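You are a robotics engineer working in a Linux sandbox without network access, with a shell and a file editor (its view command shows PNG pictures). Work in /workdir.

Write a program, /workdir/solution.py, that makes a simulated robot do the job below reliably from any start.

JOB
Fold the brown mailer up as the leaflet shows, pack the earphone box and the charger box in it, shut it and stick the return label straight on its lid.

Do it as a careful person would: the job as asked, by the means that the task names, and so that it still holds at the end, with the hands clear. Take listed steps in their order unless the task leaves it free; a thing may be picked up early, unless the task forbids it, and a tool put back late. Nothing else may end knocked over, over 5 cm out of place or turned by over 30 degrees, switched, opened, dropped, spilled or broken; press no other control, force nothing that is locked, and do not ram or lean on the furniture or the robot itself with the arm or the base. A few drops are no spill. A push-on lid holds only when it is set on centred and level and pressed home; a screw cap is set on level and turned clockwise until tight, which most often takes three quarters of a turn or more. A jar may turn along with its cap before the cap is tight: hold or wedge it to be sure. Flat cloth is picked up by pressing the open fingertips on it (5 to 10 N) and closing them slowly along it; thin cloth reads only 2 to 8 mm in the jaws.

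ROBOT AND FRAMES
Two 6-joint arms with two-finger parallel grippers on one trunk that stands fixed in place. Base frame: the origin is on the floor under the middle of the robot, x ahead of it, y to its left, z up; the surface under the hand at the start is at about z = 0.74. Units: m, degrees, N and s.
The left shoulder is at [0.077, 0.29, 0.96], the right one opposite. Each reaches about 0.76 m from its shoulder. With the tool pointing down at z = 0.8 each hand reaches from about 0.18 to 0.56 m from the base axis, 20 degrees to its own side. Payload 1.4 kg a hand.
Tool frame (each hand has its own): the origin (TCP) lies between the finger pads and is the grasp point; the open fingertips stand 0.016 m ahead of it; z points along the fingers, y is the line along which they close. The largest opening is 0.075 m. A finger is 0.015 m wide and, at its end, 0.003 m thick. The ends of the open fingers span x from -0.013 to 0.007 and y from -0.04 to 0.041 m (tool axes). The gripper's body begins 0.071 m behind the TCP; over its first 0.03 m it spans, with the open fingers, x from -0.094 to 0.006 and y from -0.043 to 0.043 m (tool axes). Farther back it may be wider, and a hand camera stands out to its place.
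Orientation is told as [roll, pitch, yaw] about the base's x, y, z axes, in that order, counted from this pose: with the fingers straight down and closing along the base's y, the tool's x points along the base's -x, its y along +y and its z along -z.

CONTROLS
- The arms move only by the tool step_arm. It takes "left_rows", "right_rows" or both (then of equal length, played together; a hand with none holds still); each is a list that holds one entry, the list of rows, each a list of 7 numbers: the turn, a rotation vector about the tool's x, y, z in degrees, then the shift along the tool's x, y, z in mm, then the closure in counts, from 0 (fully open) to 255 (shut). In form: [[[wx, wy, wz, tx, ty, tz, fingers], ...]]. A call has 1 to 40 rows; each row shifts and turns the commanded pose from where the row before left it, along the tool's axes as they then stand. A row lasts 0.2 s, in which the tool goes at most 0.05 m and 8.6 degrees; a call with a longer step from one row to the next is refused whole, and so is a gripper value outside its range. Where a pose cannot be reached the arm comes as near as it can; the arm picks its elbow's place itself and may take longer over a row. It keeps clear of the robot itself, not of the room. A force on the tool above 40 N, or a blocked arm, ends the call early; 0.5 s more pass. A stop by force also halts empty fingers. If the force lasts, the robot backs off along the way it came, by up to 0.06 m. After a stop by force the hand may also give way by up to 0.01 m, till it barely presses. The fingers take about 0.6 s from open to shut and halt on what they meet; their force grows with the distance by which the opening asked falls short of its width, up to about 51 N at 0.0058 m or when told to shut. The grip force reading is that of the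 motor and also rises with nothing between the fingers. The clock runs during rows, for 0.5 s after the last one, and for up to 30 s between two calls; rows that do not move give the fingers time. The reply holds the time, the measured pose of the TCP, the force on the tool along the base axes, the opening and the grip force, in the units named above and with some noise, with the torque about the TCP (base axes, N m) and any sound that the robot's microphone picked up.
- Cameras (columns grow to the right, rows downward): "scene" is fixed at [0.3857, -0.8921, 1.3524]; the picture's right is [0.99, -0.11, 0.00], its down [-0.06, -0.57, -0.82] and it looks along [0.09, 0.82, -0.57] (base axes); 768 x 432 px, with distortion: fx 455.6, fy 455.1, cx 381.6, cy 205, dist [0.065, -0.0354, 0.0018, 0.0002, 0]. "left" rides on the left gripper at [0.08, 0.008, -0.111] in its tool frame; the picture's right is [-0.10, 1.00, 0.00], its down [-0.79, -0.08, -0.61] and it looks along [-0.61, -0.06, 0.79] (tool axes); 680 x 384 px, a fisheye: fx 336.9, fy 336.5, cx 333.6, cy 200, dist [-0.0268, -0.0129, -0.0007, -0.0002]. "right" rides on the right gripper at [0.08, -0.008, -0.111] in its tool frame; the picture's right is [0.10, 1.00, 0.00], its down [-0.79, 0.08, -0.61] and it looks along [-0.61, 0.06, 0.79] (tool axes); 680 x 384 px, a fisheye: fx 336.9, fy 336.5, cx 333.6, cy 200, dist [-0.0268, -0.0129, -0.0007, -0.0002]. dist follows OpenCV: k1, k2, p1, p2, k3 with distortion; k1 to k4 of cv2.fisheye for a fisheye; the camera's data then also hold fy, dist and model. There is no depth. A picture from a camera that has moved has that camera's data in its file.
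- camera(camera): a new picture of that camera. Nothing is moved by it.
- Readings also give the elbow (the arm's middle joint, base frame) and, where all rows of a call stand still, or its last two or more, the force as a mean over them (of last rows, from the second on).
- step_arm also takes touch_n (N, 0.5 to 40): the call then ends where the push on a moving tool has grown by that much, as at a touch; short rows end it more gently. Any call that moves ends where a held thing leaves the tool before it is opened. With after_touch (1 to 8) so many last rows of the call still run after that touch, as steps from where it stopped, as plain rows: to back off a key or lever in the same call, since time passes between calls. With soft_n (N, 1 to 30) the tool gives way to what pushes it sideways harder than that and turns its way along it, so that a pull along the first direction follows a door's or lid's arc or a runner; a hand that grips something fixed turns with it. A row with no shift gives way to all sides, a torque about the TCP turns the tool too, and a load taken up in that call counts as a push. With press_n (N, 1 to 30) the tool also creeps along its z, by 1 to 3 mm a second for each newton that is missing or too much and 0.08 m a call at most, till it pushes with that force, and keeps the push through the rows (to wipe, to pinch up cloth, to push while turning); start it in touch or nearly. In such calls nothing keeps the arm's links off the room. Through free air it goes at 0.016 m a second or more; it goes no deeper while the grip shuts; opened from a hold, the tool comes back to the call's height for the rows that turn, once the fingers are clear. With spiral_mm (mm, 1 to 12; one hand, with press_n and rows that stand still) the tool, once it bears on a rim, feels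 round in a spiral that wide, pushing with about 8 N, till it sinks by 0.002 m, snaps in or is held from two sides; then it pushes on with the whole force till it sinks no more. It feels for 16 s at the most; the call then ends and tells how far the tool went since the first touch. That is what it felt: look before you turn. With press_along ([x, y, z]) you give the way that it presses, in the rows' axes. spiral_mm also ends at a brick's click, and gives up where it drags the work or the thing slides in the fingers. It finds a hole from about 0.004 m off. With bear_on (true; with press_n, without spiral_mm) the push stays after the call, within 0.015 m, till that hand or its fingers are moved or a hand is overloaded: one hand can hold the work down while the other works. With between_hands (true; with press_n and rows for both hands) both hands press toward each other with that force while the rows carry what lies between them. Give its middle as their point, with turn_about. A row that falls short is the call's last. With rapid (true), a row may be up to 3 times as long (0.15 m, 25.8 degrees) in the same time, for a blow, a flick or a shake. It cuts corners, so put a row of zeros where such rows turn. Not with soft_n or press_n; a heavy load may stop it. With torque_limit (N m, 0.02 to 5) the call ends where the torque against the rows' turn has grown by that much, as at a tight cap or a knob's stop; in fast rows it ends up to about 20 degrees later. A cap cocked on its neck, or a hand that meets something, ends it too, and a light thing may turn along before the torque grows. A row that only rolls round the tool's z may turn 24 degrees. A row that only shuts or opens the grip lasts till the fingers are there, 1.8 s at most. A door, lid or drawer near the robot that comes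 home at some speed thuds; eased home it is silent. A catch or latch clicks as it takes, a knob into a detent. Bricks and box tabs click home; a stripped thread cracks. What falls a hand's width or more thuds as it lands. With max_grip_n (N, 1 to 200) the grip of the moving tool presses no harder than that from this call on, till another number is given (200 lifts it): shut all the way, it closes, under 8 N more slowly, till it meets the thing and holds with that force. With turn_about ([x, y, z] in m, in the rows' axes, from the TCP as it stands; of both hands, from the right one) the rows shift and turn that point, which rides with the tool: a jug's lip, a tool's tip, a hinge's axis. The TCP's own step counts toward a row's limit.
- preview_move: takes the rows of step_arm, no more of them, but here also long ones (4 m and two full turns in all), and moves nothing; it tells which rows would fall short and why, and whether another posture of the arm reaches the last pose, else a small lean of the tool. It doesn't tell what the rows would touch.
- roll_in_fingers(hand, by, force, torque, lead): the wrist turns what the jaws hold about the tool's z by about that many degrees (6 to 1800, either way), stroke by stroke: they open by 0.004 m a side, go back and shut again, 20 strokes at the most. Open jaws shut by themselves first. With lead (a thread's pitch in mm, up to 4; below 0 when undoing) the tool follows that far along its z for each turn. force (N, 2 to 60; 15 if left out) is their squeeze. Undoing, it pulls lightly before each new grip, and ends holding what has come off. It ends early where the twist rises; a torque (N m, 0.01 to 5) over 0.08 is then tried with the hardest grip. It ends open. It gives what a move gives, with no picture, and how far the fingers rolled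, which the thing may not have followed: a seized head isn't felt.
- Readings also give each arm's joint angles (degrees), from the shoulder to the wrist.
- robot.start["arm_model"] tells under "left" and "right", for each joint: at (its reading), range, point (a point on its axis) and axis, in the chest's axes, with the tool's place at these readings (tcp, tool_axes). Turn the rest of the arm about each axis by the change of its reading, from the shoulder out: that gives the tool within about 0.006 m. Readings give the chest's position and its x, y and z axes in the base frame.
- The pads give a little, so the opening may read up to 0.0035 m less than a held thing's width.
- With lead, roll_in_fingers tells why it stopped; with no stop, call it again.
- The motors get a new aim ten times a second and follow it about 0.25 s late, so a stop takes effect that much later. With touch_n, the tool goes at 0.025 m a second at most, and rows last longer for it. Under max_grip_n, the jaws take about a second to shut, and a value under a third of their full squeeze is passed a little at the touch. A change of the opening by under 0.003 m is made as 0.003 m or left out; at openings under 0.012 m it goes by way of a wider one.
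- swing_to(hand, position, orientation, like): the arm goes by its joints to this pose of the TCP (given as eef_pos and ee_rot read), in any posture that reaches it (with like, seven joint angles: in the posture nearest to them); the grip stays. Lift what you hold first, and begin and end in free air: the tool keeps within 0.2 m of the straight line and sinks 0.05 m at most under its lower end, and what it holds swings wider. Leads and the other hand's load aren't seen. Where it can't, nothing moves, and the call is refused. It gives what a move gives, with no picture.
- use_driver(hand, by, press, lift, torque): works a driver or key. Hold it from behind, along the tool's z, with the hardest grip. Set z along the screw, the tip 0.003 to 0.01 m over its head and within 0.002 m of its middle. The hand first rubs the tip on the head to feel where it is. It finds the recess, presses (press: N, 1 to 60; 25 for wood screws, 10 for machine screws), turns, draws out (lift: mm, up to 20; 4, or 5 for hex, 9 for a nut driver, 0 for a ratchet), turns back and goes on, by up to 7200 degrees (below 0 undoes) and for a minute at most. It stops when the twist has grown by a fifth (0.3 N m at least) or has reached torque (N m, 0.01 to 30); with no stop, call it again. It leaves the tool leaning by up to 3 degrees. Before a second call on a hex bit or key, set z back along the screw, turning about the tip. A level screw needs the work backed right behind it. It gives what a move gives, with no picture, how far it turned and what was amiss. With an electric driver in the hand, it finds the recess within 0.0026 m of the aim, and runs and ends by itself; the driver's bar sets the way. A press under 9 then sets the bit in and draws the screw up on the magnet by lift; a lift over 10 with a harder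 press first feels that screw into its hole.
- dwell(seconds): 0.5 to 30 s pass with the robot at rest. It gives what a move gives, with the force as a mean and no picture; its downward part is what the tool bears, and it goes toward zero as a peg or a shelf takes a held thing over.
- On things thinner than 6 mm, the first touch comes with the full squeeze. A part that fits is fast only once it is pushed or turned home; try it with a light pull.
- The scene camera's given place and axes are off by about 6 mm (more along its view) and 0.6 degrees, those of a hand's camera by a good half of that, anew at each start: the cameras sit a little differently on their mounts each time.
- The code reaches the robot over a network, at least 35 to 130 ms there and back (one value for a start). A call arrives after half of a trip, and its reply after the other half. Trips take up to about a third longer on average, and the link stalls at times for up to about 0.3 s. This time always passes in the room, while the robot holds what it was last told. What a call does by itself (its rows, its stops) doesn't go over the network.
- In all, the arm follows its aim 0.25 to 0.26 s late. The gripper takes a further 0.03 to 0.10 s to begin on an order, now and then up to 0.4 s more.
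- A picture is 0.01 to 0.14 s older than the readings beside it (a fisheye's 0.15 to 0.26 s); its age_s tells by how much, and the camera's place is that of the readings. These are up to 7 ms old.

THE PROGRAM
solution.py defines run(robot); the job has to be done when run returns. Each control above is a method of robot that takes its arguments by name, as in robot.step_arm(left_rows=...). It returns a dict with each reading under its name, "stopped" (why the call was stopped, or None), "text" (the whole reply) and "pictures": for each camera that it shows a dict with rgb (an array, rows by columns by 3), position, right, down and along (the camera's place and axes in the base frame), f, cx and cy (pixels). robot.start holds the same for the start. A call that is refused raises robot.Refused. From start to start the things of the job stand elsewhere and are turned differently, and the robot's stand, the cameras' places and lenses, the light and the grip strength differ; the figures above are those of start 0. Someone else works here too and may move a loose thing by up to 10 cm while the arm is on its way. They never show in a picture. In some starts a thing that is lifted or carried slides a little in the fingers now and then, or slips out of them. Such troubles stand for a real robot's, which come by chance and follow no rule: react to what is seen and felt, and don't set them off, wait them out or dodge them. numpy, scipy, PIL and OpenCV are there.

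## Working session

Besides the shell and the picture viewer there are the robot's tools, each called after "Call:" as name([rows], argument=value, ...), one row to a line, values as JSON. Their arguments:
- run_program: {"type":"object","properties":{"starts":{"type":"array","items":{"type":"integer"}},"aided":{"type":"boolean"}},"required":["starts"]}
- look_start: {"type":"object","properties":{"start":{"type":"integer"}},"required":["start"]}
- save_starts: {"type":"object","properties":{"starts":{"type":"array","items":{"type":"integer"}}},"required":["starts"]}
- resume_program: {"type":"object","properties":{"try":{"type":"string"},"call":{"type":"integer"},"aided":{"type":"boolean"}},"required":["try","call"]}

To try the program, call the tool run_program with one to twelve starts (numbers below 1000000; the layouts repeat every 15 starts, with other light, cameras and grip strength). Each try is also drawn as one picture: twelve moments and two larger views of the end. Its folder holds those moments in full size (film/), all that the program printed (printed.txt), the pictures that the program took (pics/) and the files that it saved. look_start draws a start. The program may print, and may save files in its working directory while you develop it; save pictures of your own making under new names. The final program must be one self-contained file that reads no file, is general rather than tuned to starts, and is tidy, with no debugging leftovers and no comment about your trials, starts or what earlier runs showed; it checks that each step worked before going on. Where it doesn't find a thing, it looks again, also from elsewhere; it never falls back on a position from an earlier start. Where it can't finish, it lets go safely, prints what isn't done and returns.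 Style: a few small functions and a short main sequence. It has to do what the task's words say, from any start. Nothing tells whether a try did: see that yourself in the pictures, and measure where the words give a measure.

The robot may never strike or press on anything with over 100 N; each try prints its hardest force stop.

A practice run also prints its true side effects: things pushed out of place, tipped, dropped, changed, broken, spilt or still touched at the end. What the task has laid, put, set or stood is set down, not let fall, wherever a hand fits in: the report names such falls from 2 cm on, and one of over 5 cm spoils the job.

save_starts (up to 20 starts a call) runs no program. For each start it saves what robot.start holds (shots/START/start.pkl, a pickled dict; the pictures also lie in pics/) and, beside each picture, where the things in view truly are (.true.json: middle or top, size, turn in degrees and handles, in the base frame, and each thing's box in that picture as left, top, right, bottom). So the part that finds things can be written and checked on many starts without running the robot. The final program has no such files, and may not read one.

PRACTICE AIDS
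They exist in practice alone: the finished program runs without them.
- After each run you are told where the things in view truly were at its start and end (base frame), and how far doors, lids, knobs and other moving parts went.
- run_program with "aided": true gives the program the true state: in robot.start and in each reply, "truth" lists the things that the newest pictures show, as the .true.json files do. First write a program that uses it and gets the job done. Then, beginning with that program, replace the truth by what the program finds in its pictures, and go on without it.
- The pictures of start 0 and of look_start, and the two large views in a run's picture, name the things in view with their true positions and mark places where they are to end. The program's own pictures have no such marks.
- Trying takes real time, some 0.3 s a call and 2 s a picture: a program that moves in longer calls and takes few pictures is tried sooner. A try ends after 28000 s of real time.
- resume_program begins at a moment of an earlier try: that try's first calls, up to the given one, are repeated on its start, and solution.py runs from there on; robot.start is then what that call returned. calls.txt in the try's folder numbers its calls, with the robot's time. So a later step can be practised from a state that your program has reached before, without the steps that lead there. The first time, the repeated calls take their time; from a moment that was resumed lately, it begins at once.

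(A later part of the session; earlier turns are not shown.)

View /workdir/pics/leaf4.png

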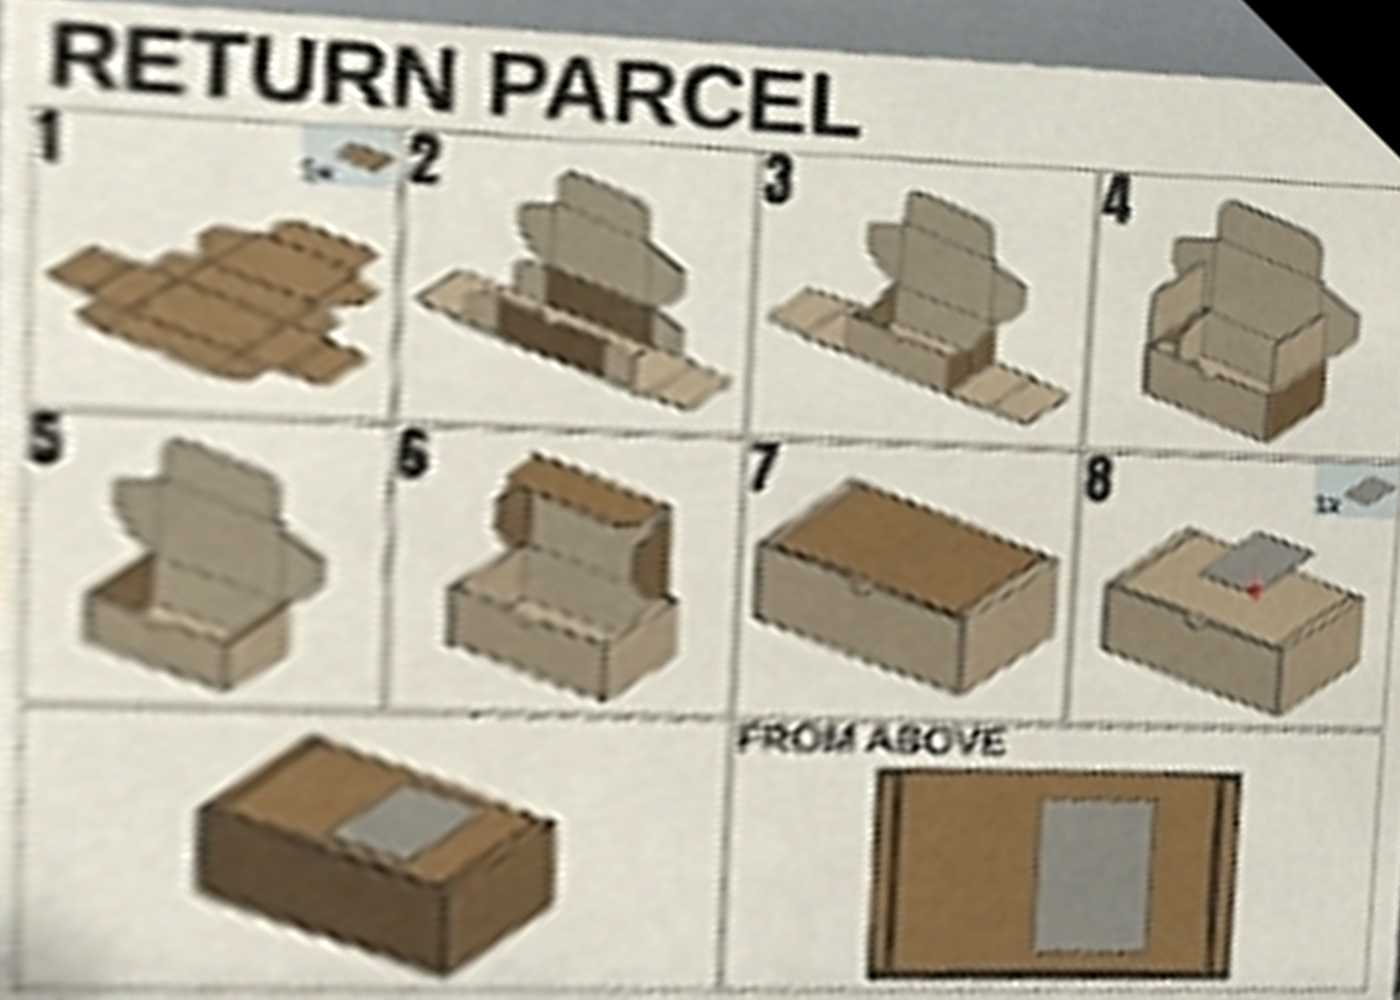

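```bash
cd /workdir && cat > geo.py <<'E'
import json,pickle,numpy as np,collections
P=collections.defaultdict(lambda: collections.defaultdict(list))
for i in range(15):
    T={}
    for c in ['scene','left','right']:
        for t in json.load(open(f'shots/{i}/pics/000_{c}.true.json'))['things']: T[t['name']]=t
    m=T['brown mailer']; c=np.array(m['centre']); 
    a=np.array(T['brown mailer right outer wall']['pivot']) if 'brown mailer right outer wall' in T else None
    y=np.radians(m['yaw'])
    if a is not None:
        d=a-c; y=np.arctan2(d[1],d[0]); 
    R=np.array([[np.cos(y),np.sin(y),0],[-np.sin(y),np.cos(y),0],[0,0,1]])
    print(i,m['yaw'],np.degrees(y))
    for n,t in T.items():
        if n=='label feeder': print(t, T['return label'])
        if not n.startswith('brown'): continue
        for k in ['centre','pivot','top']:
            if k in t: P[n][k].append(R@(np.array(t[k])-c))
        if 'handles' in t: P[n]['h'].append(R@(np.array(t['handles'][0])-c))
        if 'axis' in t: P[n]['axis'].append(R@np.array(t['axis'])/1000)
for n in P:
    print(n,{k:(np.round(np.mean(v,0)*1000,1).tolist()) for k,v in P[n].items()},len(list(P[n].values())[0]))
E
python3 geo.py
```

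```text
0 -163.0 -162.71850162818336
1 -119.0 -118.75712089730241
2 -176.0 -175.695531039492
{'name': 'label feeder', 'centre': [0.555, 0.101, 0.777], 'size': [0.12, 0.118, 0.075], 'yaw': -121.0, 'tilt': 0, 'foot_top_z': [0.74, 0.815], 'box': [457, 214, 544, 304]} {'name': 'return label', 'centre': [0.52, 0.122, 0.815], 'size': [0.06, 0.085, 0.0], 'yaw': -121.0, 'tilt': 0, 'foot_top_z': [0.814, 0.816], 'box': [497, 245, 549, 292]}
3 -165.0 -165.06858282186244
4 -83.0 -83.86274405073802
5 27.0 27.0
6 97.0 96.74557964748283
7 -48.0 -48.05869757409582
8 -91.0 -90.61605990839922
{'name': 'label feeder', 'centre': [0.582, 0.187, 0.777], 'size': [0.12, 0.118, 0.075], 'yaw': -59.0, 'tilt': 0, 'foot_top_z': [0.74, 0.815], 'box': [469, 224, 486, 244]} {'name': 'return label', 'centre': [0.547, 0.166, 0.815], 'size': [0.06, 0.085, 0.0], 'yaw': -59.0, 'tilt': 0, 'foot_top_z': [0.814, 0.816]}
9 -66.0 -65.91254769136772
10 -68.0 -68.08513367280825
11 -104.0 -103.59094844784131
12 -105.0 -104.77455027504656
{'name': 'label feeder', 'centre': [0.453, 0.162, 0.777], 'size': [0.12, 0.118, 0.075], 'yaw': -84.0, 'tilt': 0, 'foot_top_z': [0.74, 0.815], 'box': [522, 145, 612, 230]} {'name': 'return label', 'centre': [0.413, 0.158, 0.815], 'size': [0.06, 0.085, 0.0], 'yaw': -84.0, 'tilt': 0, 'foot_top_z': [0.814, 0.816], 'box': [566, 154, 612, 204]}
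13 -60.0 -59.99999999999999
{'name': 'label feeder', 'centre': [0.529, 0.207, 0.777], 'size': [0.12, 0.118, 0.075], 'yaw': -73.0, 'tilt': 0, 'foot_top_z': [0.74, 0.815], 'box': [475, 214, 526, 269]} {'name': 'return label', 'centre': [0.49, 0.195, 0.815], 'size': [0.06, 0.085, 0.0], 'yaw': -73.0, 'tilt': 0, 'foot_top_z': [0.814, 0.816], 'box': [493, 235, 513, 255]}
14 -68.0 -67.28558764683274
brown mailer {'centre': [0.0, 0.0, 0.0]} 15
brown mailer inside {'top': [0.1, 4.0, 2.0]} 15
brown mailer right front ear {'centre': [115.0, -88.9, 0.0], 'pivot': [89.9, -90.7, 0.0], 'h': [134.3, -84.8, 0.0], 'axis': [-0.0, -1.0, 0.0]} 12
brown mailer front wall {'centre': [-0.1, -89.6, 0.0], 'pivot': [-0.0, -56.4, 0.0], 'axis': [-1.0, 0.0, 0.0]} 13
brown mailer right outer wall {'centre': [127.0, -0.2, 0.0], 'pivot': [93.5, 0.0, 0.0], 'axis': [-0.0, -1.0, 0.0]} 13
brown mailer right wall top {'centre': [164.1, -0.3, 0.0], 'pivot': [160.4, -0.3, 0.0], 'axis': [-0.0, -1.0, 0.0]} 11
brown mailer right inner wall {'centre': [200.2, -0.4, 0.0], 'pivot': [167.1, -0.3, 0.0], 'h': [225.5, -0.5, 0.0], 'axis': [-0.0, -1.0, 0.0]} 7
brown mailer right back ear {'centre': [115.3, 88.5, 0.0], 'pivot': [90.0, 90.6, 0.0], 'h': [134.5, 84.7, 0.0], 'axis': [-0.0, -1.0, 0.0]} 11
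brown mailer back wall {'centre': [0.3, 90.3, 0.0], 'pivot': [0.3, 56.5, 0.0], 'axis': [1.0, -0.0, 0.0]} 15
brown mailer left front ear {'centre': [-115.3, -88.5, 0.0], 'pivot': [-90.0, -90.8, 0.0], 'h': [-134.4, -84.5, 0.0], 'axis': [0.0, 1.0, 0.0]} 14
brown mailer left outer wall {'centre': [-127.0, 0.2, 0.0], 'pivot': [-93.2, 0.1, 0.0], 'axis': [0.0, 1.0, 0.0]} 14
brown mailer right lid wing {'centre': [107.5, 178.4, 0.0], 'pivot': [82.4, 176.6, 0.0], 'h': [132.4, 189.1, 0.0], 'axis': [-0.0, -1.0, 0.0]} 6
brown mailer left wall top {'centre': [-163.7, 0.2, 0.0], 'pivot': [-160.1, 0.2, 0.0], 'axis': [0.0, 1.0, 0.0]} 11
brown mailer left back ear {'centre': [-114.7, 88.8, 0.0], 'pivot': [-89.7, 90.9, 0.0], 'h': [-134.1, 84.7, 0.0], 'axis': [0.0, 1.0, 0.0]} 12
brown mailer lid {'centre': [0.1, 178.4, 0.0], 'pivot': [-0.1, 123.5, 0.0], 'axis': [1.0, -0.0, 0.0]} 6
brown mailer left lid wing {'centre': [-106.9, 178.3, 0.0], 'pivot': [-82.1, 176.6, 0.0], 'h': [-132.2, 189.3, 0.0], 'axis': [-0.0, 1.0, 0.0]} 5
brown mailer tuck flap {'centre': [0.3, 263.3, 0.0], 'pivot': [0.2, 233.5, 0.0], 'h': [-0.0, 285.1, 0.0], 'axis': [1.0, 0.0, 0.0]} 2
brown mailer left inner wall {'centre': [-200.0, 0.4, 0.0], 'pivot': [-167.1, 0.1, 0.0], 'h': [-225.3, 0.2, 0.0], 'axis': [0.0, 1.0, 0.0]} 9
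```

Call:
look_start(start=8)

```text
t: 0.0
left_eef_pos: [0.3255, 0.2247, 0.9554]
left_ee_rot: [0.2, -0.3, 0.0]
left_contact_force: [-1.2, 0.6, 0.4]
left_ft_torque: [-0.02, -0.01, -0.03]
left_opening: 0.0751
left_grasp_force: 0.0
left_joint angles: [13.8, 10.1, 0.0, 99.1, 70.5, 90.3, 13.8]
left_elbow: [0.1239, 0.284, 1.2199]
right_eef_pos: [0.2584, -0.093, 1.0135]
right_ee_rot: [-0.2, -0.5, 0.4]
right_contact_force: [0.7, 0.1, 0.1]
right_ft_torque: [-0.02, 0.0, -0.01]
right_opening: 0.0751
right_grasp_force: 0.2
right_joint angles: [40.8, 10.5, 0.0, 85.5, 83.8, 90.5, 40.4]
right_elbow: [0.1122, -0.256, 1.2199]
chest position: [-0.0001, 0.0001, 0.96]
chest axes: [[1.0, 0.0004, 0.0], [-0.0004, 1.0, 0.0], [0.0, 0.0, 1.0]]
pictures: runs/002_start8/pics/000_scene.png, runs/002_start8/pics/000_right.png, runs/002_start8/pics/000_left.png
```

```bash
cd /workdir
cat > solution.py <<'E'
import os, sys, time
import numpy as np
def run(robot):
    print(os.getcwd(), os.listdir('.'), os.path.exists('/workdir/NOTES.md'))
    def show(r, tag):
        print(tag, r['t'], r['right_eef_pos'], r['right_ee_rot'], r['right_contact_force'], r['stopped'], list(r.get('pictures', {})), time.time()-t0)
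    t0=time.time()
    show(robot.start,'start')
    for i in range(3):
        r=robot.step_arm(right_rows=[[[0,0,0,0,0,0,0]]*2]); show(r,'zero')
    print(r['text']); print([k for k in r])
    for i in range(4):
        r=robot.step_arm(right_rows=[[[0,0,0,0,0,3,0]]]); show(r,'down3')
    for i in range(4):
        r=robot.step_arm(right_rows=[[[0,0,0,0,0,-3,0]]]); show(r,'up3')
    for i in range(4):
        r=robot.step_arm(right_rows=[[[0,0,0,0,3,0,0]]]); show(r,'y3')
    for i in range(4):
        r=robot.step_arm(right_rows=[[[0,0,0,0,-3,0,0]]]); show(r,'y-3')
    r=robot.step_arm(right_rows=[[[0,0,0,-5,0,0,0]]*10]); show(r,'x50')
    r=robot.step_arm(right_rows=[[[0,0,0,0,0,0,0]]*2]); show(r,'zero')
    r=robot.step_arm(right_rows=[[[0,0,0,5,0,0,0]]*10]); show(r,'x-50')
    r=robot.step_arm(right_rows=[[[0,0,0,0,0,0,0]]*40]); show(r,'zero40')
    print(robot.preview_move(right_rows=[[[0,0,0,-500,0,0,0]]]))
    r=robot.camera(camera='right'); print(r.keys(), r['text'], time.time()-t0)
    r=robot.dwell(seconds=10); show(r,'dwell')
    print([a for a in dir(robot) if not a.startswith('_')])
E
```

```text
(no output)
```

Call:
run_program(starts=[8], aided=true)

```text
start 8: the program ran to its end; ended at 40 s after 26 calls; force stops 0; side effects: none; picture: runs/003_start8/film.png
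truly, at the start (base frame, m): brown mailer middle [0.346, -0.119, 0.741], turned -91.0 degrees; earphone box middle [0.285, 0.273, 0.749], turned 2.0 degrees; brown mailer inside top [0.35, -0.119, 0.743], turned -91.0 degrees; charger box middle [0.406, 0.283, 0.75], turned -30.0 degrees; return label middle [0.547, 0.166, 0.815], turned -59.0 degrees; brown mailer left inner wall middle [0.348, 0.081, 0.741], turned to 0.0 degrees (shut 90.0, open 0.0); brown mailer front wall middle [0.256, -0.118, 0.741], turned to 0.0 degrees (shut 90.0, open 0.0); brown mailer left wall top middle [0.348, 0.045, 0.741], turned to 0.0 degrees (shut 90.0, open 0.0); brown mailer left front ear middle [0.259, -0.003, 0.741], turned to -0.0 degrees (shut 90.0, open 0.0); brown mailer left outer wall middle [0.347, 0.008, 0.741], turned to -0.0 degrees (shut 90.0, open 0.0); brown mailer right front ear middle [0.257, -0.233, 0.741], turned to -0.0 degrees (shut 90.0, open 0.0); label feeder middle [0.582, 0.187, 0.777], turned -59.0 degrees; brown mailer right outer wall middle [0.345, -0.246, 0.741], turned to -0.0 degrees (shut 90.0, open 0.0); brown mailer back wall middle [0.436, -0.12, 0.741], turned to -0.0 degrees (shut 90.0, open 0.0); brown mailer left back ear middle [0.436, -0.005, 0.741], turned to 0.0 degrees (shut 90.0, open 0.0); brown mailer right wall top middle [0.345, -0.283, 0.741], turned to 0.0 degrees (shut 90.0, open 0.0)
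truly, at the end (base frame, m): brown mailer middle [0.346, -0.119, 0.741], turned -91.0 degrees; earphone box middle [0.285, 0.273, 0.749], turned 2.0 degrees; brown mailer inside top [0.35, -0.119, 0.743], turned -91.0 degrees; charger box middle [0.406, 0.283, 0.75], turned -30.0 degrees; return label middle [0.547, 0.166, 0.815], turned -59.0 degrees; brown mailer left inner wall middle [0.348, 0.081, 0.741], turned to 0.0 degrees (shut 90.0, open 0.0); brown mailer front wall middle [0.256, -0.118, 0.741], turned to 0.0 degrees (shut 90.0, open 0.0); brown mailer left wall top middle [0.348, 0.045, 0.741], turned to 0.0 degrees (shut 90.0, open 0.0); brown mailer left front ear middle [0.259, -0.003, 0.741], turned to -0.0 degrees (shut 90.0, open 0.0); brown mailer left outer wall middle [0.347, 0.008, 0.741], turned to -0.0 degrees (shut 90.0, open 0.0); brown mailer right front ear middle [0.257, -0.233, 0.741], turned to -0.0 degrees (shut 90.0, open 0.0); label feeder middle [0.582, 0.187, 0.777], turned -59.0 degrees; brown mailer right outer wall middle [0.345, -0.246, 0.741], turned to -0.0 degrees (shut 90.0, open 0.0); brown mailer back wall middle [0.436, -0.12, 0.741], turned to -0.0 degrees (shut 90.0, open 0.0); brown mailer left back ear middle [0.436, -0.005, 0.741], turned to 0.0 degrees (shut 90.0, open 0.0); brown mailer right wall top middle [0.345, -0.283, 0.741], turned to 0.0 degrees (shut 90.0, open 0.0)
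truly, parts that move: brown mailer left inner wall turns from 90 (shut) to 0 (open) degrees: 0 at the start, 0 to 0 on the way, 0 at the end; brown mailer front wall turns from 90 (shut) to 0 (open) degrees: 0 at the start, 0 to 0 on the way, 0 at the end; brown mailer left wall top turns from 90 (shut) to 0 (open) degrees: 0 at the start, 0 to 0 on the way, 0 at the end; brown mailer left front ear turns from 90 (shut) to 0 (open) degrees: -0 at the start, -0 to -0 on the way, -0 at the end; brown mailer left outer wall turns from 90 (shut) to 0 (open) degrees: -0 at the start, -0 to -0 on the way, -0 at the end; brown mailer right front ear turns from 90 (shut) to 0 (open) degrees: -0 at the start, -0 to -0 on the way, -0 at the end; brown mailer right outer wall turns from 90 (shut) to 0 (open) degrees: -0 at the start, -0 to -0 on the way, -0 at the end; brown mailer back wall turns from 90 (shut) to 0 (open) degrees: -0 at the start, -0 to -0 on the way, -0 at the end
0.815], 'size': [0.06, 0.085, 0.0], 'yaw': -59.0, 'tilt': 0, 'foot_top_z': [0.814, 0.816]}, {'name': 'brown mailer left inner wall', 'centre': [0.348, 0.081, 0.741], 'handles': [[0.348, 0.107, 0.741]], 'moves': 'turns', 'axis': [1.0, -0.01, 0.0], 'pivot': [0.348, 0.048, 0.741], 'now': 0.0, 'shut_open': [90.0, 0.0]}, {'name': 'brown mailer front wall', 'centre': [0.256, -0.118, 0.741], 'moves': 'turns', 'axis': [0.01, 1.0, 0.0], 'pivot': [0.29, -0.118, 0.741], 'now': 0.0, 'shut_open': [90.0, 0.0]}, {'name': 'brown mailer left wall top', 'centre': [0.348, 0.045, 0.741], 'moves': 'turns', 'axis': [1.0, -0.01, 0.0], 'pivot': [0.348, 0.041, 0.741], 'now': 0.0, 'shut_open': [90.0, 0.0]}, {'name': 'brown mailer left front ear', 'centre': [0.259, -0.003, 0.741], 'handles': [[0.263, 0.016, 0.741]], 'moves': 'turns',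 'axis': [1.0, -0.01, 0.0], 'pivot': [0.256, -0.028, 0.741], 'now': -0.0, 'shut_open': [90.0, 0.0]}, {'name': 'brown mailer left outer wall', 'centre': [0.347, 0.008, 0.741], 'moves': 'turns', 'axis': [1.0, -0.01, 0.0], 'pivot': [0.347, -0.026, 0.741], 'now': -0.0, 'shut_open': [90.0, 0.0]}, {'name': 'brown mailer right front ear', 'centre': [0.257, -0.233, 0.741], 'handles': [[0.26, -0.253, 0.741]], 'moves': 'turns', 'axis': [-1.0, 0.01, 0.0], 'pivot': [0.255, -0.208, 0.741], 'now': -0.0, 'shut_open': [90.0, 0.0]}, {'name': 'label feeder', 'centre': [0.582, 0.187, 0.777], 'size': [0.12, 0.118, 0.075], 'yaw': -59.0, 'tilt': 0, 'foot_top_z': [0.74, 0.815]}, {'name': 'brown mailer right outer wall', 'centre': [0.345, -0.246, 0.741], 'moves': 'turns', 'axis': [-1.0, 0.01, 0.0], 'pivot': [0.345, -0.212, 0.741], 'now': -0.0, 'shut_open': [90.0, 0.0]}, {'name': 'brown mailer back wall', 'centre': [0.436, -0.12, 0.741], 'moves': 'turns', 'axis': [-0.01, -1.0, 0.0], 'pivot': [0.403, -0.119, 0.741], 'now': -0.0, 'shut_open': [90.0, 0.0]}, {'name': 'brown mailer left back ear', 'centre': [0.436, -0.005, 0.741], 'handles': [[0.432, 0.015, 0.741]], 'moves': 'turns', 'axis': [1.0, -0.01, 0.0], 'pivot': [0.438, -0.03, 0.741], 'now': 0.0, 'shut_open': [90.0, 0.0]}, {'name': 'brown mailer right wall top', 'centre': [0.345, -0.283, 0.741], 'moves': 'turns', 'axis': [-1.0, 0.01, 0.0], 'pivot': [0.345, -0.279, 0.741], 'now': 0.0, 'shut_open': [90.0, 0.0]}], 'pictures': {}}
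dict_keys(['stopped', 'text', 'taken', 'truth', 'pictures']) taken 34.31517243385315
dwell 40.2 [0.2587, -0.0944, 1.0115] [-0.6, 0.0, 0.6] [1.3, 0.3, 0.1] None [] 42.988088846206665
['Refused', 'start']
```

```bash
cd /workdir && ls -R runs/003_start8 | head -60; cut -c1-420 runs/003_start8/printed.txt; cat runs/003_start8/calls.txt | cut -c1-200 | tail -5
```

```text
runs/003_start8:
calls.txt
film
film.png
pics
printed.txt
solution.py

runs/003_start8/film:
00_0s.png
01_5s.png
02_5s.png
03_10s.png
04_10s.png
05_17s.png
06_17s.png
07_29s.png
08_29s.png
09_40s.png
10_40s.png
11_40s.png

runs/003_start8/pics:
000_left.json
000_left.png
000_right.json
000_right.png
000_scene.json
000_scene.png
029_right.json
029_right.png
/workdir/runs/003_start8 ['.link', 'solution.py', 'printed.txt', 'pics'] True
start 0.0 [0.2584, -0.093, 1.0135] [-0.2, -0.5, 0.4] [0.7, 0.1, 0.1] None ['scene', 'right', 'left'] 9.5367431640625e-06
zero 1.0 [0.2585, -0.0931, 1.0135] [-0.2, -0.5, 0.3] [0.5, 0.6, 0.8] None [] 0.9313130378723145
zero 1.9 [0.2585, -0.0931, 1.0135] [-0.2, -0.5, 0.3] [-0.1, -0.4, 0.5] None [] 1.7663731575012207
zero 2.9 [0.2585, -0.0931, 1.0135] [-0.2, -0.5, 0.3] [0.6, 0.5, -0.5] None [] 2.599069356918335
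t: 2.9
left_eef_pos: [0.3256, 0.2248, 0.9554]
left_ee_rot: [0.2, -0.3, 0.0]
left_contact_force: [-0.4, -0.6, 0.4]
left_mean force: [0.0, 0.16, -0.11]
left_ft_torque: [0.02, -0.01, -0.05]
left_opening: 0.0751
left_grasp_force: 0.1
left_joint angles: [13.8, 10.1, 0.0, 99.1, 70.5, 90.3, 13.8]
left_elbow: [0.1239, 0.284, 1.2199]
right_eef_pos: [0.2585, -0.0931, 1.0135]
right_ee_rot: [-0.2, -0.5, 0.3]
right_contact_force: [0.6, 0.5, -0.5]
right_mean force: [0.11, -0.13, 0.14]
right_ft_torque: [0.0, -0.04, 0.03]
right_opening: 0.0751
right_grasp_force: 0.0
right_joint angles: [40.7, 10.5, 0.0, 85.5, 83.8, 90.5, 40.4]
right_elbow: [0.111, -0.256, 1.2201]
right joints allow a turn about the tool's z of: [80.0, -170.0]
chest position: [-0.0001, 0.0001, 0.96]
chest axes: [[1.0, 0.0, 0.0], [0.0, 1.0, 0.0], [0.0, 0.0, 1.0]]
['stopped', 'text', 't', 'left_eef_pos', 'left_ee_rot', 'left_contact_force', 'left_mean force', 'left_ft_torque', 'left_opening', 'left_grasp_force', 'left_joint angles', 'left_elbow', 'right_eef_pos', 'right_ee_rot', 'right_contact_force', 'right_mean force', 'right_ft_torque', 'right_opening', 'right_grasp_force', 'right_joint angles', 'right_elbow', "right joints allow a turn about the tool's z of", 'chest positi
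down3 3.6 [0.259, -0.0928, 1.0124] [-0.1, -0.6, 0.3] [0.5, -0.1, 0.5] None [] 3.4364898204803467
down3 4.4 [0.2587, -0.0931, 1.0098] [-0.2, -0.5, 0.3] [-0.1, 0.4, 0.8] None [] 4.3820788860321045
down3 5.1 [0.2586, -0.0928, 1.0058] [-0.3, -0.4, 0.3] [1.2, 1.0, 1.2] None [] 5.242977619171143
down3 5.9 [0.2586, -0.093, 1.0032] [-0.3, -0.4, 0.3] [0.7, 0.7, 0.4] None [] 6.965138673782349
up3 6.6 [0.2585, -0.0931, 1.0033] [-0.3, -0.4, 0.3] [-0.4, -0.2, -1.0] None [] 7.815494060516357
up3 7.4 [0.2579, -0.0938, 1.004] [-0.5, -0.2, 0.3] [-0.3, 0.8, -0.3] None [] 8.526947736740112
up3 8.1 [0.2577, -0.0939, 1.0062] [-0.5, -0.2, 0.3] [-0.6, -0.8, -0.6] None [] 9.248880386352539
up3 8.9 [0.2578, -0.0935, 1.0104] [-0.4, -0.3, 0.4] [0.0, -0.3, -1.1] None [] 9.96658182144165
y3 9.6 [0.2586, -0.092, 1.0131] [-0.1, -0.7, 0.4] [-1.4, -1.8, -1.0] None [] 10.71137285232544
y3 10.4 [0.2583, -0.0893, 1.0129] [-0.1, -0.7, 0.5] [-2.2, -1.4, -1.0] None [] 11.513700485229492
y3 11.1 [0.2586, -0.0864, 1.0125] [-0.1, -0.6, 0.5] [-0.1, -1.3, -1.2] None [] 13.117549180984497
y3 11.9 [0.2592, -0.0836, 1.0137] [0.0, -0.7, 0.5] [-0.4, -1.5, -1.3] None [] 14.028244733810425
y-3 12.7 [0.2594, -0.0837, 1.0136] [0.0, -0.8, 0.5] [0.8, 0.7, 0.5] None [] 14.715810775756836
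y-3 13.4 [0.2602, -0.0847, 1.0136] [0.0, -0.8, 0.3] [1.1, 0.6, 0.0] None [] 15.521646976470947
y-3 14.2 [0.2594, -0.087, 1.0118] [-0.3, -0.4, 0.3] [0.0, 0.9, 0.4] None [] 16.291320085525513
y-3 14.9 [0.2586, -0.0908, 1.0116] [-0.4, -0.3, 0.3] [1.2, 2.2, 1.1] None [] 17.10911250114441
x50 17.4 [0.3062, -0.0925, 1.0134] [-0.1, -0.8, 0.3] [-1.7, -0.8, -1.5] None [] 19.621428966522217
zero 18.4 [0.3065, -0.0922, 1.0139] [0.0, -0.9, 0.2] [-1.6, -1.3, -0.4] None [] 21.37266254425049
x-50 20.9 [0.2601, -0.0939, 1.0123] [-0.6, -0.1, 0.5] [2.3, 1.2, 0.9] None [] 24.122228622436523
zero40 29.5 [0.2591, -0.0944, 1.0116] [-0.6, 0.0, 0.6] [0.9, 0.7, 2.4] None [] 31.4306423664093
{'stopped': None, 'text': 'right hand would fall short: row 1 (row 1: joint 4 at its end (1 is at the shoulder); short by 0.429 m and 0.0 degrees; no clear posture reaches the last pose from here)', 'right hand would fall short': 'row 1 (row 1: joint 4 at its end (1 is at the shoulder); short by 0.429 m and 0.0 degrees; no clear posture reaches the last pose from here)', 'truth': [{'name': 'brown mailer', 'centre': [
dict_keys(['stopped', 'text', 'taken', 'truth', 'pictures']) taken 34.31517243385315
dwell 40.2 [0.2587, -0.0944, 1.0115] [-0.6, 0.0, 0.6] [1.3, 0.3, 0.1] None [] 42.988088846206665
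['Refused', 'start']
22 20.9 s step_arm
23 29.5 s step_arm
24 29.6 s preview_move
25 29.6 s camera
26 40.2 s dwell
```

```bash
cd /workdir
cat > lib.py <<'E'
import numpy as np, cv2, json, pickle
from scipy.spatial.transform import Rotation as Rot
np.set_printoptions(precision=4, suppress=True, linewidth=160)
R0 = np.diag([-1.0, 1.0, -1.0])
def rpy(r, p, y): return Rot.from_euler('xyz', [r, p, y], degrees=True).as_matrix() @ R0
def to_rpy(R): return Rot.from_matrix(R @ R0.T).as_euler('xyz', degrees=True)
def rv(v): return Rot.from_rotvec(v).as_matrix()
def logR(R): return Rot.from_matrix(R).as_rotvec()
def rz(d): return rv([0, 0, np.radians(d)])
def ry(d): return rv([0, np.radians(d), 0])
def rx(d): return rv([np.radians(d), 0, 0])
def T(R, p):
    M = np.eye(4); M[:3, :3] = R; M[:3, 3] = p; return M
def inv(M): return T(M[:3, :3].T, -M[:3, :3].T @ M[:3, 3])
def apply(M, P): return np.asarray(P) @ M[:3, :3].T + M[:3, 3]
def cam_pose(c):
    R = np.array([c['right'], c['down'], c['along']], float).T
    U, _, V = np.linalg.svd(R)
    return T(U @ V, c['position'])
def project(c, P, pose=None):
    pose = cam_pose(c) if pose is None else pose
    Q = (np.atleast_2d(P) - pose[:3, 3]) @ pose[:3, :3]
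    d = c['dist']
    if c['model'] == 'fisheye':
        r = np.hypot(Q[:, 0], Q[:, 1]) + 1e-12
        t = np.arctan2(r, Q[:, 2]); t2 = np.minimum(t, 1.4) ** 2
        s = t * (1 + t2 * (d[0] + t2 * (d[1] + t2 * (d[2] + t2 * d[3])))) / r
        x, y = Q[:, 0] * s, Q[:, 1] * s
    else:
        z = np.maximum(Q[:, 2], 1e-6); a, b = Q[:, 0] / z, Q[:, 1] / z
        r2 = np.minimum(a * a + b * b, 1.5); k = 1 + r2 * (d[0] + r2 * (d[1] + r2 * d[4]))
        x = a * k + 2 * d[2] * a * b + d[3] * (r2 + 2 * a * a); y = b * k + d[2] * (r2 + 2 * b * b) + 2 * d[3] * a * b
    return np.c_[c['f'] * x + c['cx'], c['fy'] * y + c['cy']]
def rays(c, uv, pose=None):
    pose = cam_pose(c) if pose is None else pose
    K = np.array([[c['f'], 0, c['cx']], [0, c['fy'], c['cy']], [0, 0, 1.]])
    uv = np.asarray(uv, float).reshape(-1, 1, 2); d = np.array(c['dist'], float)
    n = (cv2.fisheye.undistortPoints(uv, K, d) if c['model'] == 'fisheye' else cv2.undistortPoints(uv, K, d)).reshape(-1, 2)
    v = np.c_[n, np.ones(len(n))] @ pose[:3, :3].T
    return v / np.linalg.norm(v, axis=1, keepdims=True)
def on_plane(c, uv, z, pose=None):
    pose = cam_pose(c) if pose is None else pose
    v = rays(c, uv, pose); o = pose[:3, 3]
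    return o + v * ((z - o[2]) / v[:, 2])[:, None]
def load(path):
    c = json.load(open(path[:-4] + '.json')); c['rgb'] = cv2.imread(path)[:, :, ::-1].copy(); return c
def truth0(i):
    Tt = {}
    for c in ['scene', 'left', 'right']:
        for t in json.load(open(f'/workdir/shots/{i}/pics/000_{c}.true.json'))['things']: Tt[t['name']] = t
    return Tt

class Kin:
    def __init__(s, start, side):
        m = start['arm_model'][side]; k = [0, 1, 3, 4, 5, 6]
        s.q0 = np.radians(np.array(m['at'])[k]); s.lim = np.radians(np.array(m['range'])[k])
        c = np.array(start['chest position'])
        s.pt = np.array(m['point'])[k] + c; s.ax = np.array(m['axis'])[k]; s.ax /= np.linalg.norm(s.ax, axis=1, keepdims=True)
        U, _, V = np.linalg.svd(np.array(m['tool_axes']).T)
        s.M = T(U @ V, np.array(m['tcp']) + c)
    def fk(s, q, full=False):
        R = np.eye(3); p = np.zeros(3); ax = []; pt = []
        for i in range(6):
            ax.append(R @ s.ax[i]); pt.append(R @ s.pt[i] + p)
            Ri = cv2.Rodrigues(s.ax[i] * (q[i] - s.q0[i]))[0]
            p = p + R @ (s.pt[i] - Ri @ s.pt[i]); R = R @ Ri
        M = T(R, p) @ s.M
        if not full: return M
        ax = np.array(ax); pt = np.array(pt)
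        return M, np.vstack([np.cross(ax, M[:3, 3] - pt).T, ax.T]), pt
    def ik(s, M, q, n=40, margin=0.03):
        q = q.copy(); W = np.array([1, 1, 1, .15, .15, .15])
        for _ in range(n):
            F, J, _p = s.fk(q, True)
            e = np.r_[M[:3, 3] - F[:3, 3], cv2.Rodrigues(M[:3, :3] @ F[:3, :3].T)[0].ravel()] * W
            if np.linalg.norm(e) < 1e-5: break
            J = J * W[:, None]
            dq = np.linalg.solve(J.T @ J + 1e-4 * np.eye(6), J.T @ e)
            q = np.clip(q + dq * min(1, .5 / (np.abs(dq).max() + 1e-9)), s.lim[:, 0] + margin, s.lim[:, 1] - margin)
        return q, np.linalg.norm(e)

class Bot:
    def __init__(s, robot):
        s.robot = robot; s.r = robot.start; s.cmd = {}; s.grip = {}
        s.kin = {h: Kin(robot.start, h) for h in ('left', 'right')} if 'arm_model' in robot.start else None
        for h in ('left', 'right'):
            s.cmd[h] = s.pose(h); s.grip[h] = int(round(255 * (1 - min(1, s.r[h + '_opening'] / .075))))
    def pose(s, h): return T(rpy(*s.r[h + '_ee_rot']), s.r[h + '_eef_pos'])
    def q(s, h): return np.radians(np.array(s.r[h + '_joint angles'])[[0, 1, 3, 4, 5, 6]])
    def force(s, h): return np.array(s.r[h + '_contact_force'])
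    def rows(s, h, poses, grip=None):
        out = []; A = s.cmd[h]
        if grip is not None: s.grip[h] = grip
        for B in poses:
            D = inv(A) @ B
            out.append([*np.degrees(logR(D[:3, :3])), *(D[:3, 3] * 1000), s.grip[h]]); A = B
        return [[float(x) for x in r] for r in out]
    def play(s, paths, grips={}, **kw):
        n = max(len(p) for p in paths.values())
        paths = {h: list(p) + [p[-1]] * (n - len(p)) for h, p in paths.items()}
        for k in range(0, n, 40):
            args = {h + '_rows': [s.rows(h, p[k:k + 40], grips.get(h))] for h, p in paths.items()}
            s.r = s.robot.step_arm(**args, **kw)
            for h, p in paths.items(): s.cmd[h] = p[k:k + 40][-1]
            if s.r['stopped']:
                print('STOP', s.r['stopped'])
                for h in paths: s.cmd[h] = s.pose(h)
                break
        return s.r
    def line(s, A, B, step=.03, turn=7., n=None):
        w = logR(B[:3, :3] @ A[:3, :3].T); d = B[:3, 3] - A[:3, 3]
        n = n or max(1, int(np.ceil(max(np.linalg.norm(d) / step, np.degrees(np.linalg.norm(w)) / turn))))
        return [T(rv(w * k / n) @ A[:3, :3], A[:3, 3] + d * k / n) for k in range(1, n + 1)]
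    def via(s, h, poses, step=.03, turn=7.):
        out = []; A = s.cmd[h]
        for B in poses: out += s.line(A, B, step, turn); A = B
        return out
    def go(s, step=.03, turn=7., grips={}, kw={}, **targets):
        return s.play({h: s.via(h, t if isinstance(t, list) else [t], step, turn) for h, t in targets.items()}, grips, **kw)
    def pic(s, name):
        r = s.robot.camera(camera=name); s.last = r
        return r['pictures'][name]
    def show(s, h, tag=''):
        print(tag, h, 't', s.r['t'], 'p', s.r[h + '_eef_pos'], s.r[h + '_ee_rot'], 'cmd', s.cmd[h][:3, 3], 'F', s.r[h + '_contact_force'], 'open', s.r[h + '_opening'])
def things(r): return {t['name']: t for t in r.get('truth', [])}
E
cat > t.py <<'E'
from lib import *
s=pickle.load(open('shots/8/start.pkl','rb'))
for h in ['left','right']:
    k=Kin(s,h); print(k.M, rpy(*s[h+'_ee_rot']))
    # reach map with tool down
    for pitch in [0,-20,-45,-70]:
        print(h,'pitch',pitch)
        for y in [-.3,-.2,-.1,0,.1,.2,.3]:
            ok=[]
            for x in np.arange(.1,.85,.02):
                yaw=np.degrees(np.arctan2(y-k.pt[0][1],x-k.pt[0][0]))
                q,e=k.ik(T(rz(yaw)@ry(pitch)@R0,[x,y,.76]),k.q0)
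                if e<1e-3: ok.append(x)
            print('  y',y,(round(min(ok),2),round(max(ok),2)) if ok else None,end='')
        print()
    break
print(k.pt,k.ax)
E
python3 t.py
```

```text
[[-1.      0.0002  0.006   0.3256]
 [ 0.0002  1.      0.0033  0.2247]
 [-0.006   0.0033 -1.      0.9554]
 [ 0.      0.      0.      1.    ]] [[-1.     -0.      0.0052]
 [-0.      1.      0.0035]
 [-0.0052  0.0035 -1.    ]]
left pitch 0
  y -0.3 None  y -0.2 None  y -0.1 (np.float64(0.1), np.float64(0.34))  y 0 (np.float64(0.1), np.float64(0.44))  y 0.1 (np.float64(0.1), np.float64(0.5))  y 0.2 (np.float64(0.1), np.float64(0.54))  y 0.3 (np.float64(0.12), np.float64(0.54))
left pitch -20
  y -0.3 None  y -0.2 (np.float64(0.1), np.float64(0.34))  y -0.1 (np.float64(0.1), np.float64(0.46))  y 0 (np.float64(0.1), np.float64(0.54))  y 0.1 (np.float64(0.1), np.float64(0.6))  y 0.2 (np.float64(0.18), np.float64(0.62))  y 0.3 (np.float64(0.22), np.float64(0.62))
left pitch -45
  y -0.3 (np.float64(0.1), np.float64(0.36))  y -0.2 (np.float64(0.1), np.float64(0.5))  y -0.1 (np.float64(0.1), np.float64(0.6))  y 0 (np.float64(0.1), np.float64(0.66))  y 0.1 (np.float64(0.22), np.float64(0.7))  y 0.2 (np.float64(0.3), np.float64(0.72))  y 0.3 (np.float64(0.32), np.float64(0.72))
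left pitch -70
  y -0.3 (np.float64(0.1), np.float64(0.48))  y -0.2 (np.float64(0.1), np.float64(0.6))  y -0.1 (np.float64(0.18), np.float64(0.68))  y 0 (np.float64(0.36), np.float64(0.72))  y 0.1 (np.float64(0.44), np.float64(0.76))  y 0.2 (np.float64(0.48), np.float64(0.78))  y 0.3 (np.float64(0.48), np.float64(0.8))
[[0.0599 0.3001 0.9191]
 [0.0793 0.2953 0.96  ]
 [0.1244 0.2842 1.2199]
 [0.3682 0.2242 1.196 ]
 [0.4069 0.2147 1.1222]
 [0.3688 0.2242 1.0867]] [[ 0.      0.     -1.    ]
 [ 0.239   0.971   0.    ]
 [ 0.239   0.971   0.    ]
 [ 0.239   0.971   0.    ]
 [ 0.971  -0.239   0.005 ]
 [-0.006  -0.0033  1.    ]]
```

```bash
cd /workdir && cat > solution.py <<'E'
import sys; sys.path.insert(0,'/workdir')
from lib import *
def run(robot):
    b=Bot(robot); log=[]
    def snap(*names):
        for n in names:
            c=b.pic(n); log.append((n,c,dict(b.r),b.last.get('truth')))
    # right hand over the blank, several poses
    for p,o in [([.25,-.12,1.0],(0,0,0)),([.28,-.15,.88],(0,0,0)),([.35,-.25,.85],(0,0,30)),([.35,-.05,.85],(0,0,-30)),([.42,-.1,.85],(0,-20,0)),([.3,-.1,.80],(0,0,0))]:
        b.go(right=T(rpy(*o),p),step=.04,turn=8); robot.dwell(seconds=.5); b.show('right'); snap('right')
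    snap('scene')
    # left hand looks at the feeder and right hand
    b.go(left=T(rpy(0,0,0),[.42,.18,.9]),right=T(rpy(0,0,0),[.33,-.1,.85]),step=.04,turn=8); robot.dwell(seconds=.5); snap('left')
    b.go(left=T(rpy(0,0,-80),[.33,.08,.95]),step=.04,turn=8,grips={'left':255}); robot.dwell(seconds=.5); b.show('left'); snap('left')
    b.go(left=T(rpy(0,0,0),[.33,.08,.85]),right=T(rpy(0,0,90),[.33,-.08,.95]),step=.04,turn=8); robot.dwell(seconds=.5); b.show('right'); snap('right','scene')
    b.go(left=T(rpy(0,0,0),[.33,.25,.95]),right=T(rpy(0,-30,0),[.55,-.15,.92]),step=.04,turn=8); robot.dwell(seconds=.5); b.show('right'); snap('right','scene')
    pickle.dump(log,open('log.pkl','wb'))
E
```

```text
(no output)
```

Call:
run_program(starts=[8], aided=true)

```text
start 8: the program ran to its end; ended at 26 s after 33 calls; force stops 0; side effects: none; picture: runs/004_start8/film.png
truly, at the start (base frame, m): brown mailer middle [0.346, -0.119, 0.741], turned -91.0 degrees; earphone box middle [0.285, 0.273, 0.749], turned 2.0 degrees; brown mailer inside top [0.35, -0.119, 0.743], turned -91.0 degrees; charger box middle [0.406, 0.283, 0.75], turned -30.0 degrees; return label middle [0.547, 0.166, 0.815], turned -59.0 degrees; brown mailer left inner wall middle [0.348, 0.081, 0.741], turned to 0.0 degrees (shut 90.0, open 0.0); brown mailer front wall middle [0.256, -0.118, 0.741], turned to 0.0 degrees (shut 90.0, open 0.0); brown mailer left wall top middle [0.348, 0.045, 0.741], turned to 0.0 degrees (shut 90.0, open 0.0); brown mailer left front ear middle [0.259, -0.003, 0.741], turned to -0.0 degrees (shut 90.0, open 0.0); brown mailer left outer wall middle [0.347, 0.008, 0.741], turned to -0.0 degrees (shut 90.0, open 0.0); brown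 mailer right front ear middle [0.257, -0.233, 0.741], turned to -0.0 degrees (shut 90.0, open 0.0); label feeder middle [0.582, 0.187, 0.777], turned -59.0 degrees; brown mailer right outer wall middle [0.345, -0.246, 0.741], turned to -0.0 degrees (shut 90.0, open 0.0); brown mailer back wall middle [0.436, -0.12, 0.741], turned to -0.0 degrees (shut 90.0, open 0.0); brown mailer left back ear middle [0.436, -0.005, 0.741], turned to 0.0 degrees (shut 90.0, open 0.0); brown mailer right wall top middle [0.345, -0.283, 0.741], turned to 0.0 degrees (shut 90.0, open 0.0)
truly, at the end (base frame, m): brown mailer middle [0.346, -0.119, 0.741], turned -91.0 degrees; earphone box middle [0.285, 0.273, 0.749], turned 2.0 degrees; brown mailer inside top [0.35, -0.119, 0.743], turned -91.0 degrees; charger box middle [0.406, 0.283, 0.75], turned -30.0 degrees; return label middle [0.547, 0.166, 0.815], turned -59.0 degrees; brown mailer front wall middle [0.256, -0.118, 0.741], turned to 0.0 degrees (shut 90.0, open 0.0); brown mailer right outer wall middle [0.345, -0.246, 0.741], turned to -0.0 degrees (shut 90.0, open 0.0); brown mailer right front ear middle [0.257, -0.233, 0.741], turned to -0.0 degrees (shut 90.0, open 0.0); brown mailer back wall middle [0.436, -0.12, 0.741], turned to -0.0 degrees (shut 90.0, open 0.0); brown mailer right wall top middle [0.345, -0.283, 0.741], turned to 0.0 degrees (shut 90.0, open 0.0); brown mailer right back ear middle [0.434, -0.235, 0.741], turned to 0.0 degrees (shut 90.0, open 0.0); brown mailer left front ear middle [0.259, -0.003, 0.741], turned to -0.0 degrees (shut 90.0, open 0.0); brown mailer left outer wall middle [0.347, 0.008, 0.741], turned to -0.0 degrees (shut 90.0, open 0.0); brown mailer right inner wall middle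 [0.344, -0.319, 0.741], turned to 0.0 degrees (shut 90.0, open 0.0); brown mailer left back ear middle [0.436, -0.005, 0.741], turned to 0.0 degrees (shut 90.0, open 0.0); brown mailer left wall top middle [0.348, 0.045, 0.741], turned to 0.0 degrees (shut 90.0, open 0.0)
truly, parts that move: brown mailer left inner wall turns from 90 (shut) to 0 (open) degrees: 0 at the start, 0 to 0 on the way, 0 at the end; brown mailer front wall turns from 90 (shut) to 0 (open) degrees: 0 at the start, 0 to 0 on the way, 0 at the end; brown mailer left wall top turns from 90 (shut) to 0 (open) degrees: 0 at the start, 0 to 0 on the way, 0 at the end; brown mailer left front ear turns from 90 (shut) to 0 (open) degrees: -0 at the start, -0 to -0 on the way, -0 at the end; brown mailer left outer wall turns from 90 (shut) to 0 (open) degrees: -0 at the start, -0 to -0 on the way, -0 at the end; brown mailer right front ear turns from 90 (shut) to 0 (open) degrees: -0 at the start, -0 to -0 on the way, -0 at the end; brown mailer right outer wall turns from 90 (shut) to 0 (open) degrees: -0 at the start, -0 to -0 on the way, -0 at the end; brown mailer back wall turns from 90 (shut) to 0 (open) degrees: -0 at the start, -0 to -0 on the way, -0 at the end
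 right t 0.8 p [0.2504, -0.1188, 0.9999] [-0.6, 0.1, -0.2] cmd [ 0.25 -0.12  1.  ] F [1.8, 2.3, 2.0] open 0.0751
 right t 3.2 p [0.281, -0.1491, 0.8848] [-0.1, -0.8, -0.3] cmd [ 0.28 -0.15  0.88] F [0.1, -0.5, 1.9] open 0.0751
 right t 5.7 p [0.3455, -0.25, 0.8511] [-0.2, 0.6, 29.8] cmd [ 0.35 -0.25  0.85] F [1.2, 0.7, 0.1] open 0.0751
 right t 9.0 p [0.3505, -0.0522, 0.8508] [0.3, -0.1, -29.8] cmd [ 0.35 -0.05  0.85] F [-2.3, -1.8, -0.5] open 0.0751
 right t 11.6 p [0.4168, -0.0977, 0.8462] [-0.1, -19.1, -0.3] cmd [ 0.42 -0.1   0.85] F [2.7, 2.0, 0.3] open 0.0751
 right t 14.1 p [0.3058, -0.0989, 0.8025] [0.2, -1.1, 0.4] cmd [ 0.3 -0.1  0.8] F [0.4, -0.1, 0.0] open 0.0751
 left t 20.3 p [0.3334, 0.0789, 0.9454] [-0.2, 0.1, -79.3] cmd [0.33 0.08 0.95] F [1.5, -0.1, -0.1] open 0.0
 right t 22.4 p [0.3298, -0.102, 0.8553] [-0.7, 0.5, 8.6] cmd [ 0.33 -0.08  0.95] F [1.6, 0.5, 0.4] open 0.0751
 right t 24.7 p [0.3204, -0.1523, 0.8521] [-4.5, -5.8, -11.6] cmd [ 0.55 -0.15  0.92] F [1.6, 0.4, 0.3] open 0.0751
```

```bash
cd /workdir && ls runs/004_start8/pics/*.png; python3 -c "
import pickle,cv2,numpy as np
L=pickle.load(open('runs/004_start8/log.pkl','rb'))
print(L[-3][2]['text'][:1500])
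ims=[c['rgb'][:,:,::-1] for n,c,r,t in L if n!='scene']
cv2.imwrite('pics/a.png',cv2.convertScaleAbs(np.vstack([np.hstack(ims[j*2:j*2+2]) for j in range(4)]),alpha=1.3))
"
```

```text
runs/004_start8/pics/000_left.png
runs/004_start8/pics/000_right.png
runs/004_start8/pics/000_scene.png
runs/004_start8/pics/003_right.png
runs/004_start8/pics/006_right.png
runs/004_start8/pics/010_right.png
runs/004_start8/pics/013_right.png
runs/004_start8/pics/017_right.png
runs/004_start8/pics/020_right.png
runs/004_start8/pics/021_scene.png
runs/004_start8/pics/024_left.png
runs/004_start8/pics/028_left.png
runs/004_start8/pics/031_right.png
runs/004_start8/pics/032_scene.png
runs/004_start8/pics/035_right.png
runs/004_start8/pics/036_scene.png
t: 22.4
left_eef_pos: [0.3298, 0.0777, 0.9365]
left_ee_rot: [0.2, -0.6, -66.4]
left_contact_force: [0.1, -0.9, 0.8]
left_ft_torque: [-0.02, 0.01, -0.02]
left_opening: 0.0
left_grasp_force: 42.9
left_joint angles: [42.4, 25.9, 0.0, 82.5, 71.1, 89.9, -24.1]
left_elbow: [0.1599, 0.2089, 1.1979]
right_eef_pos: [0.3298, -0.102, 0.8553]
right_ee_rot: [-0.7, 0.5, 8.6]
right_contact_force: [1.6, 0.5, 0.4]
right_ft_torque: [-0.02, -0.01, 0.01]
right_opening: 0.0751
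right_grasp_force: 0.1
right_joint angles: [33.4, 28.2, 0.0, 98.4, 54.1, 90.4, 24.8]
right_elbow: [0.1812, -0.2202, 1.1928]
right hand out of reach, approached as far as the arm can: row 2 (row 2: the arm would meet the other arm; short by 0.006 m and 6.0 degrees)
left joints allow a turn about the tool's z of: [0.0, -150.0]
right joints allow a turn about the tool's z of: [90.0, 0.0]
chest position: [-0.0001, 0.0001, 0.96]
chest axes: [[1.0, 0.0, 0.0], [0.0, 1.0, 0.0], [0.0, 0.0, 1.0]]
```

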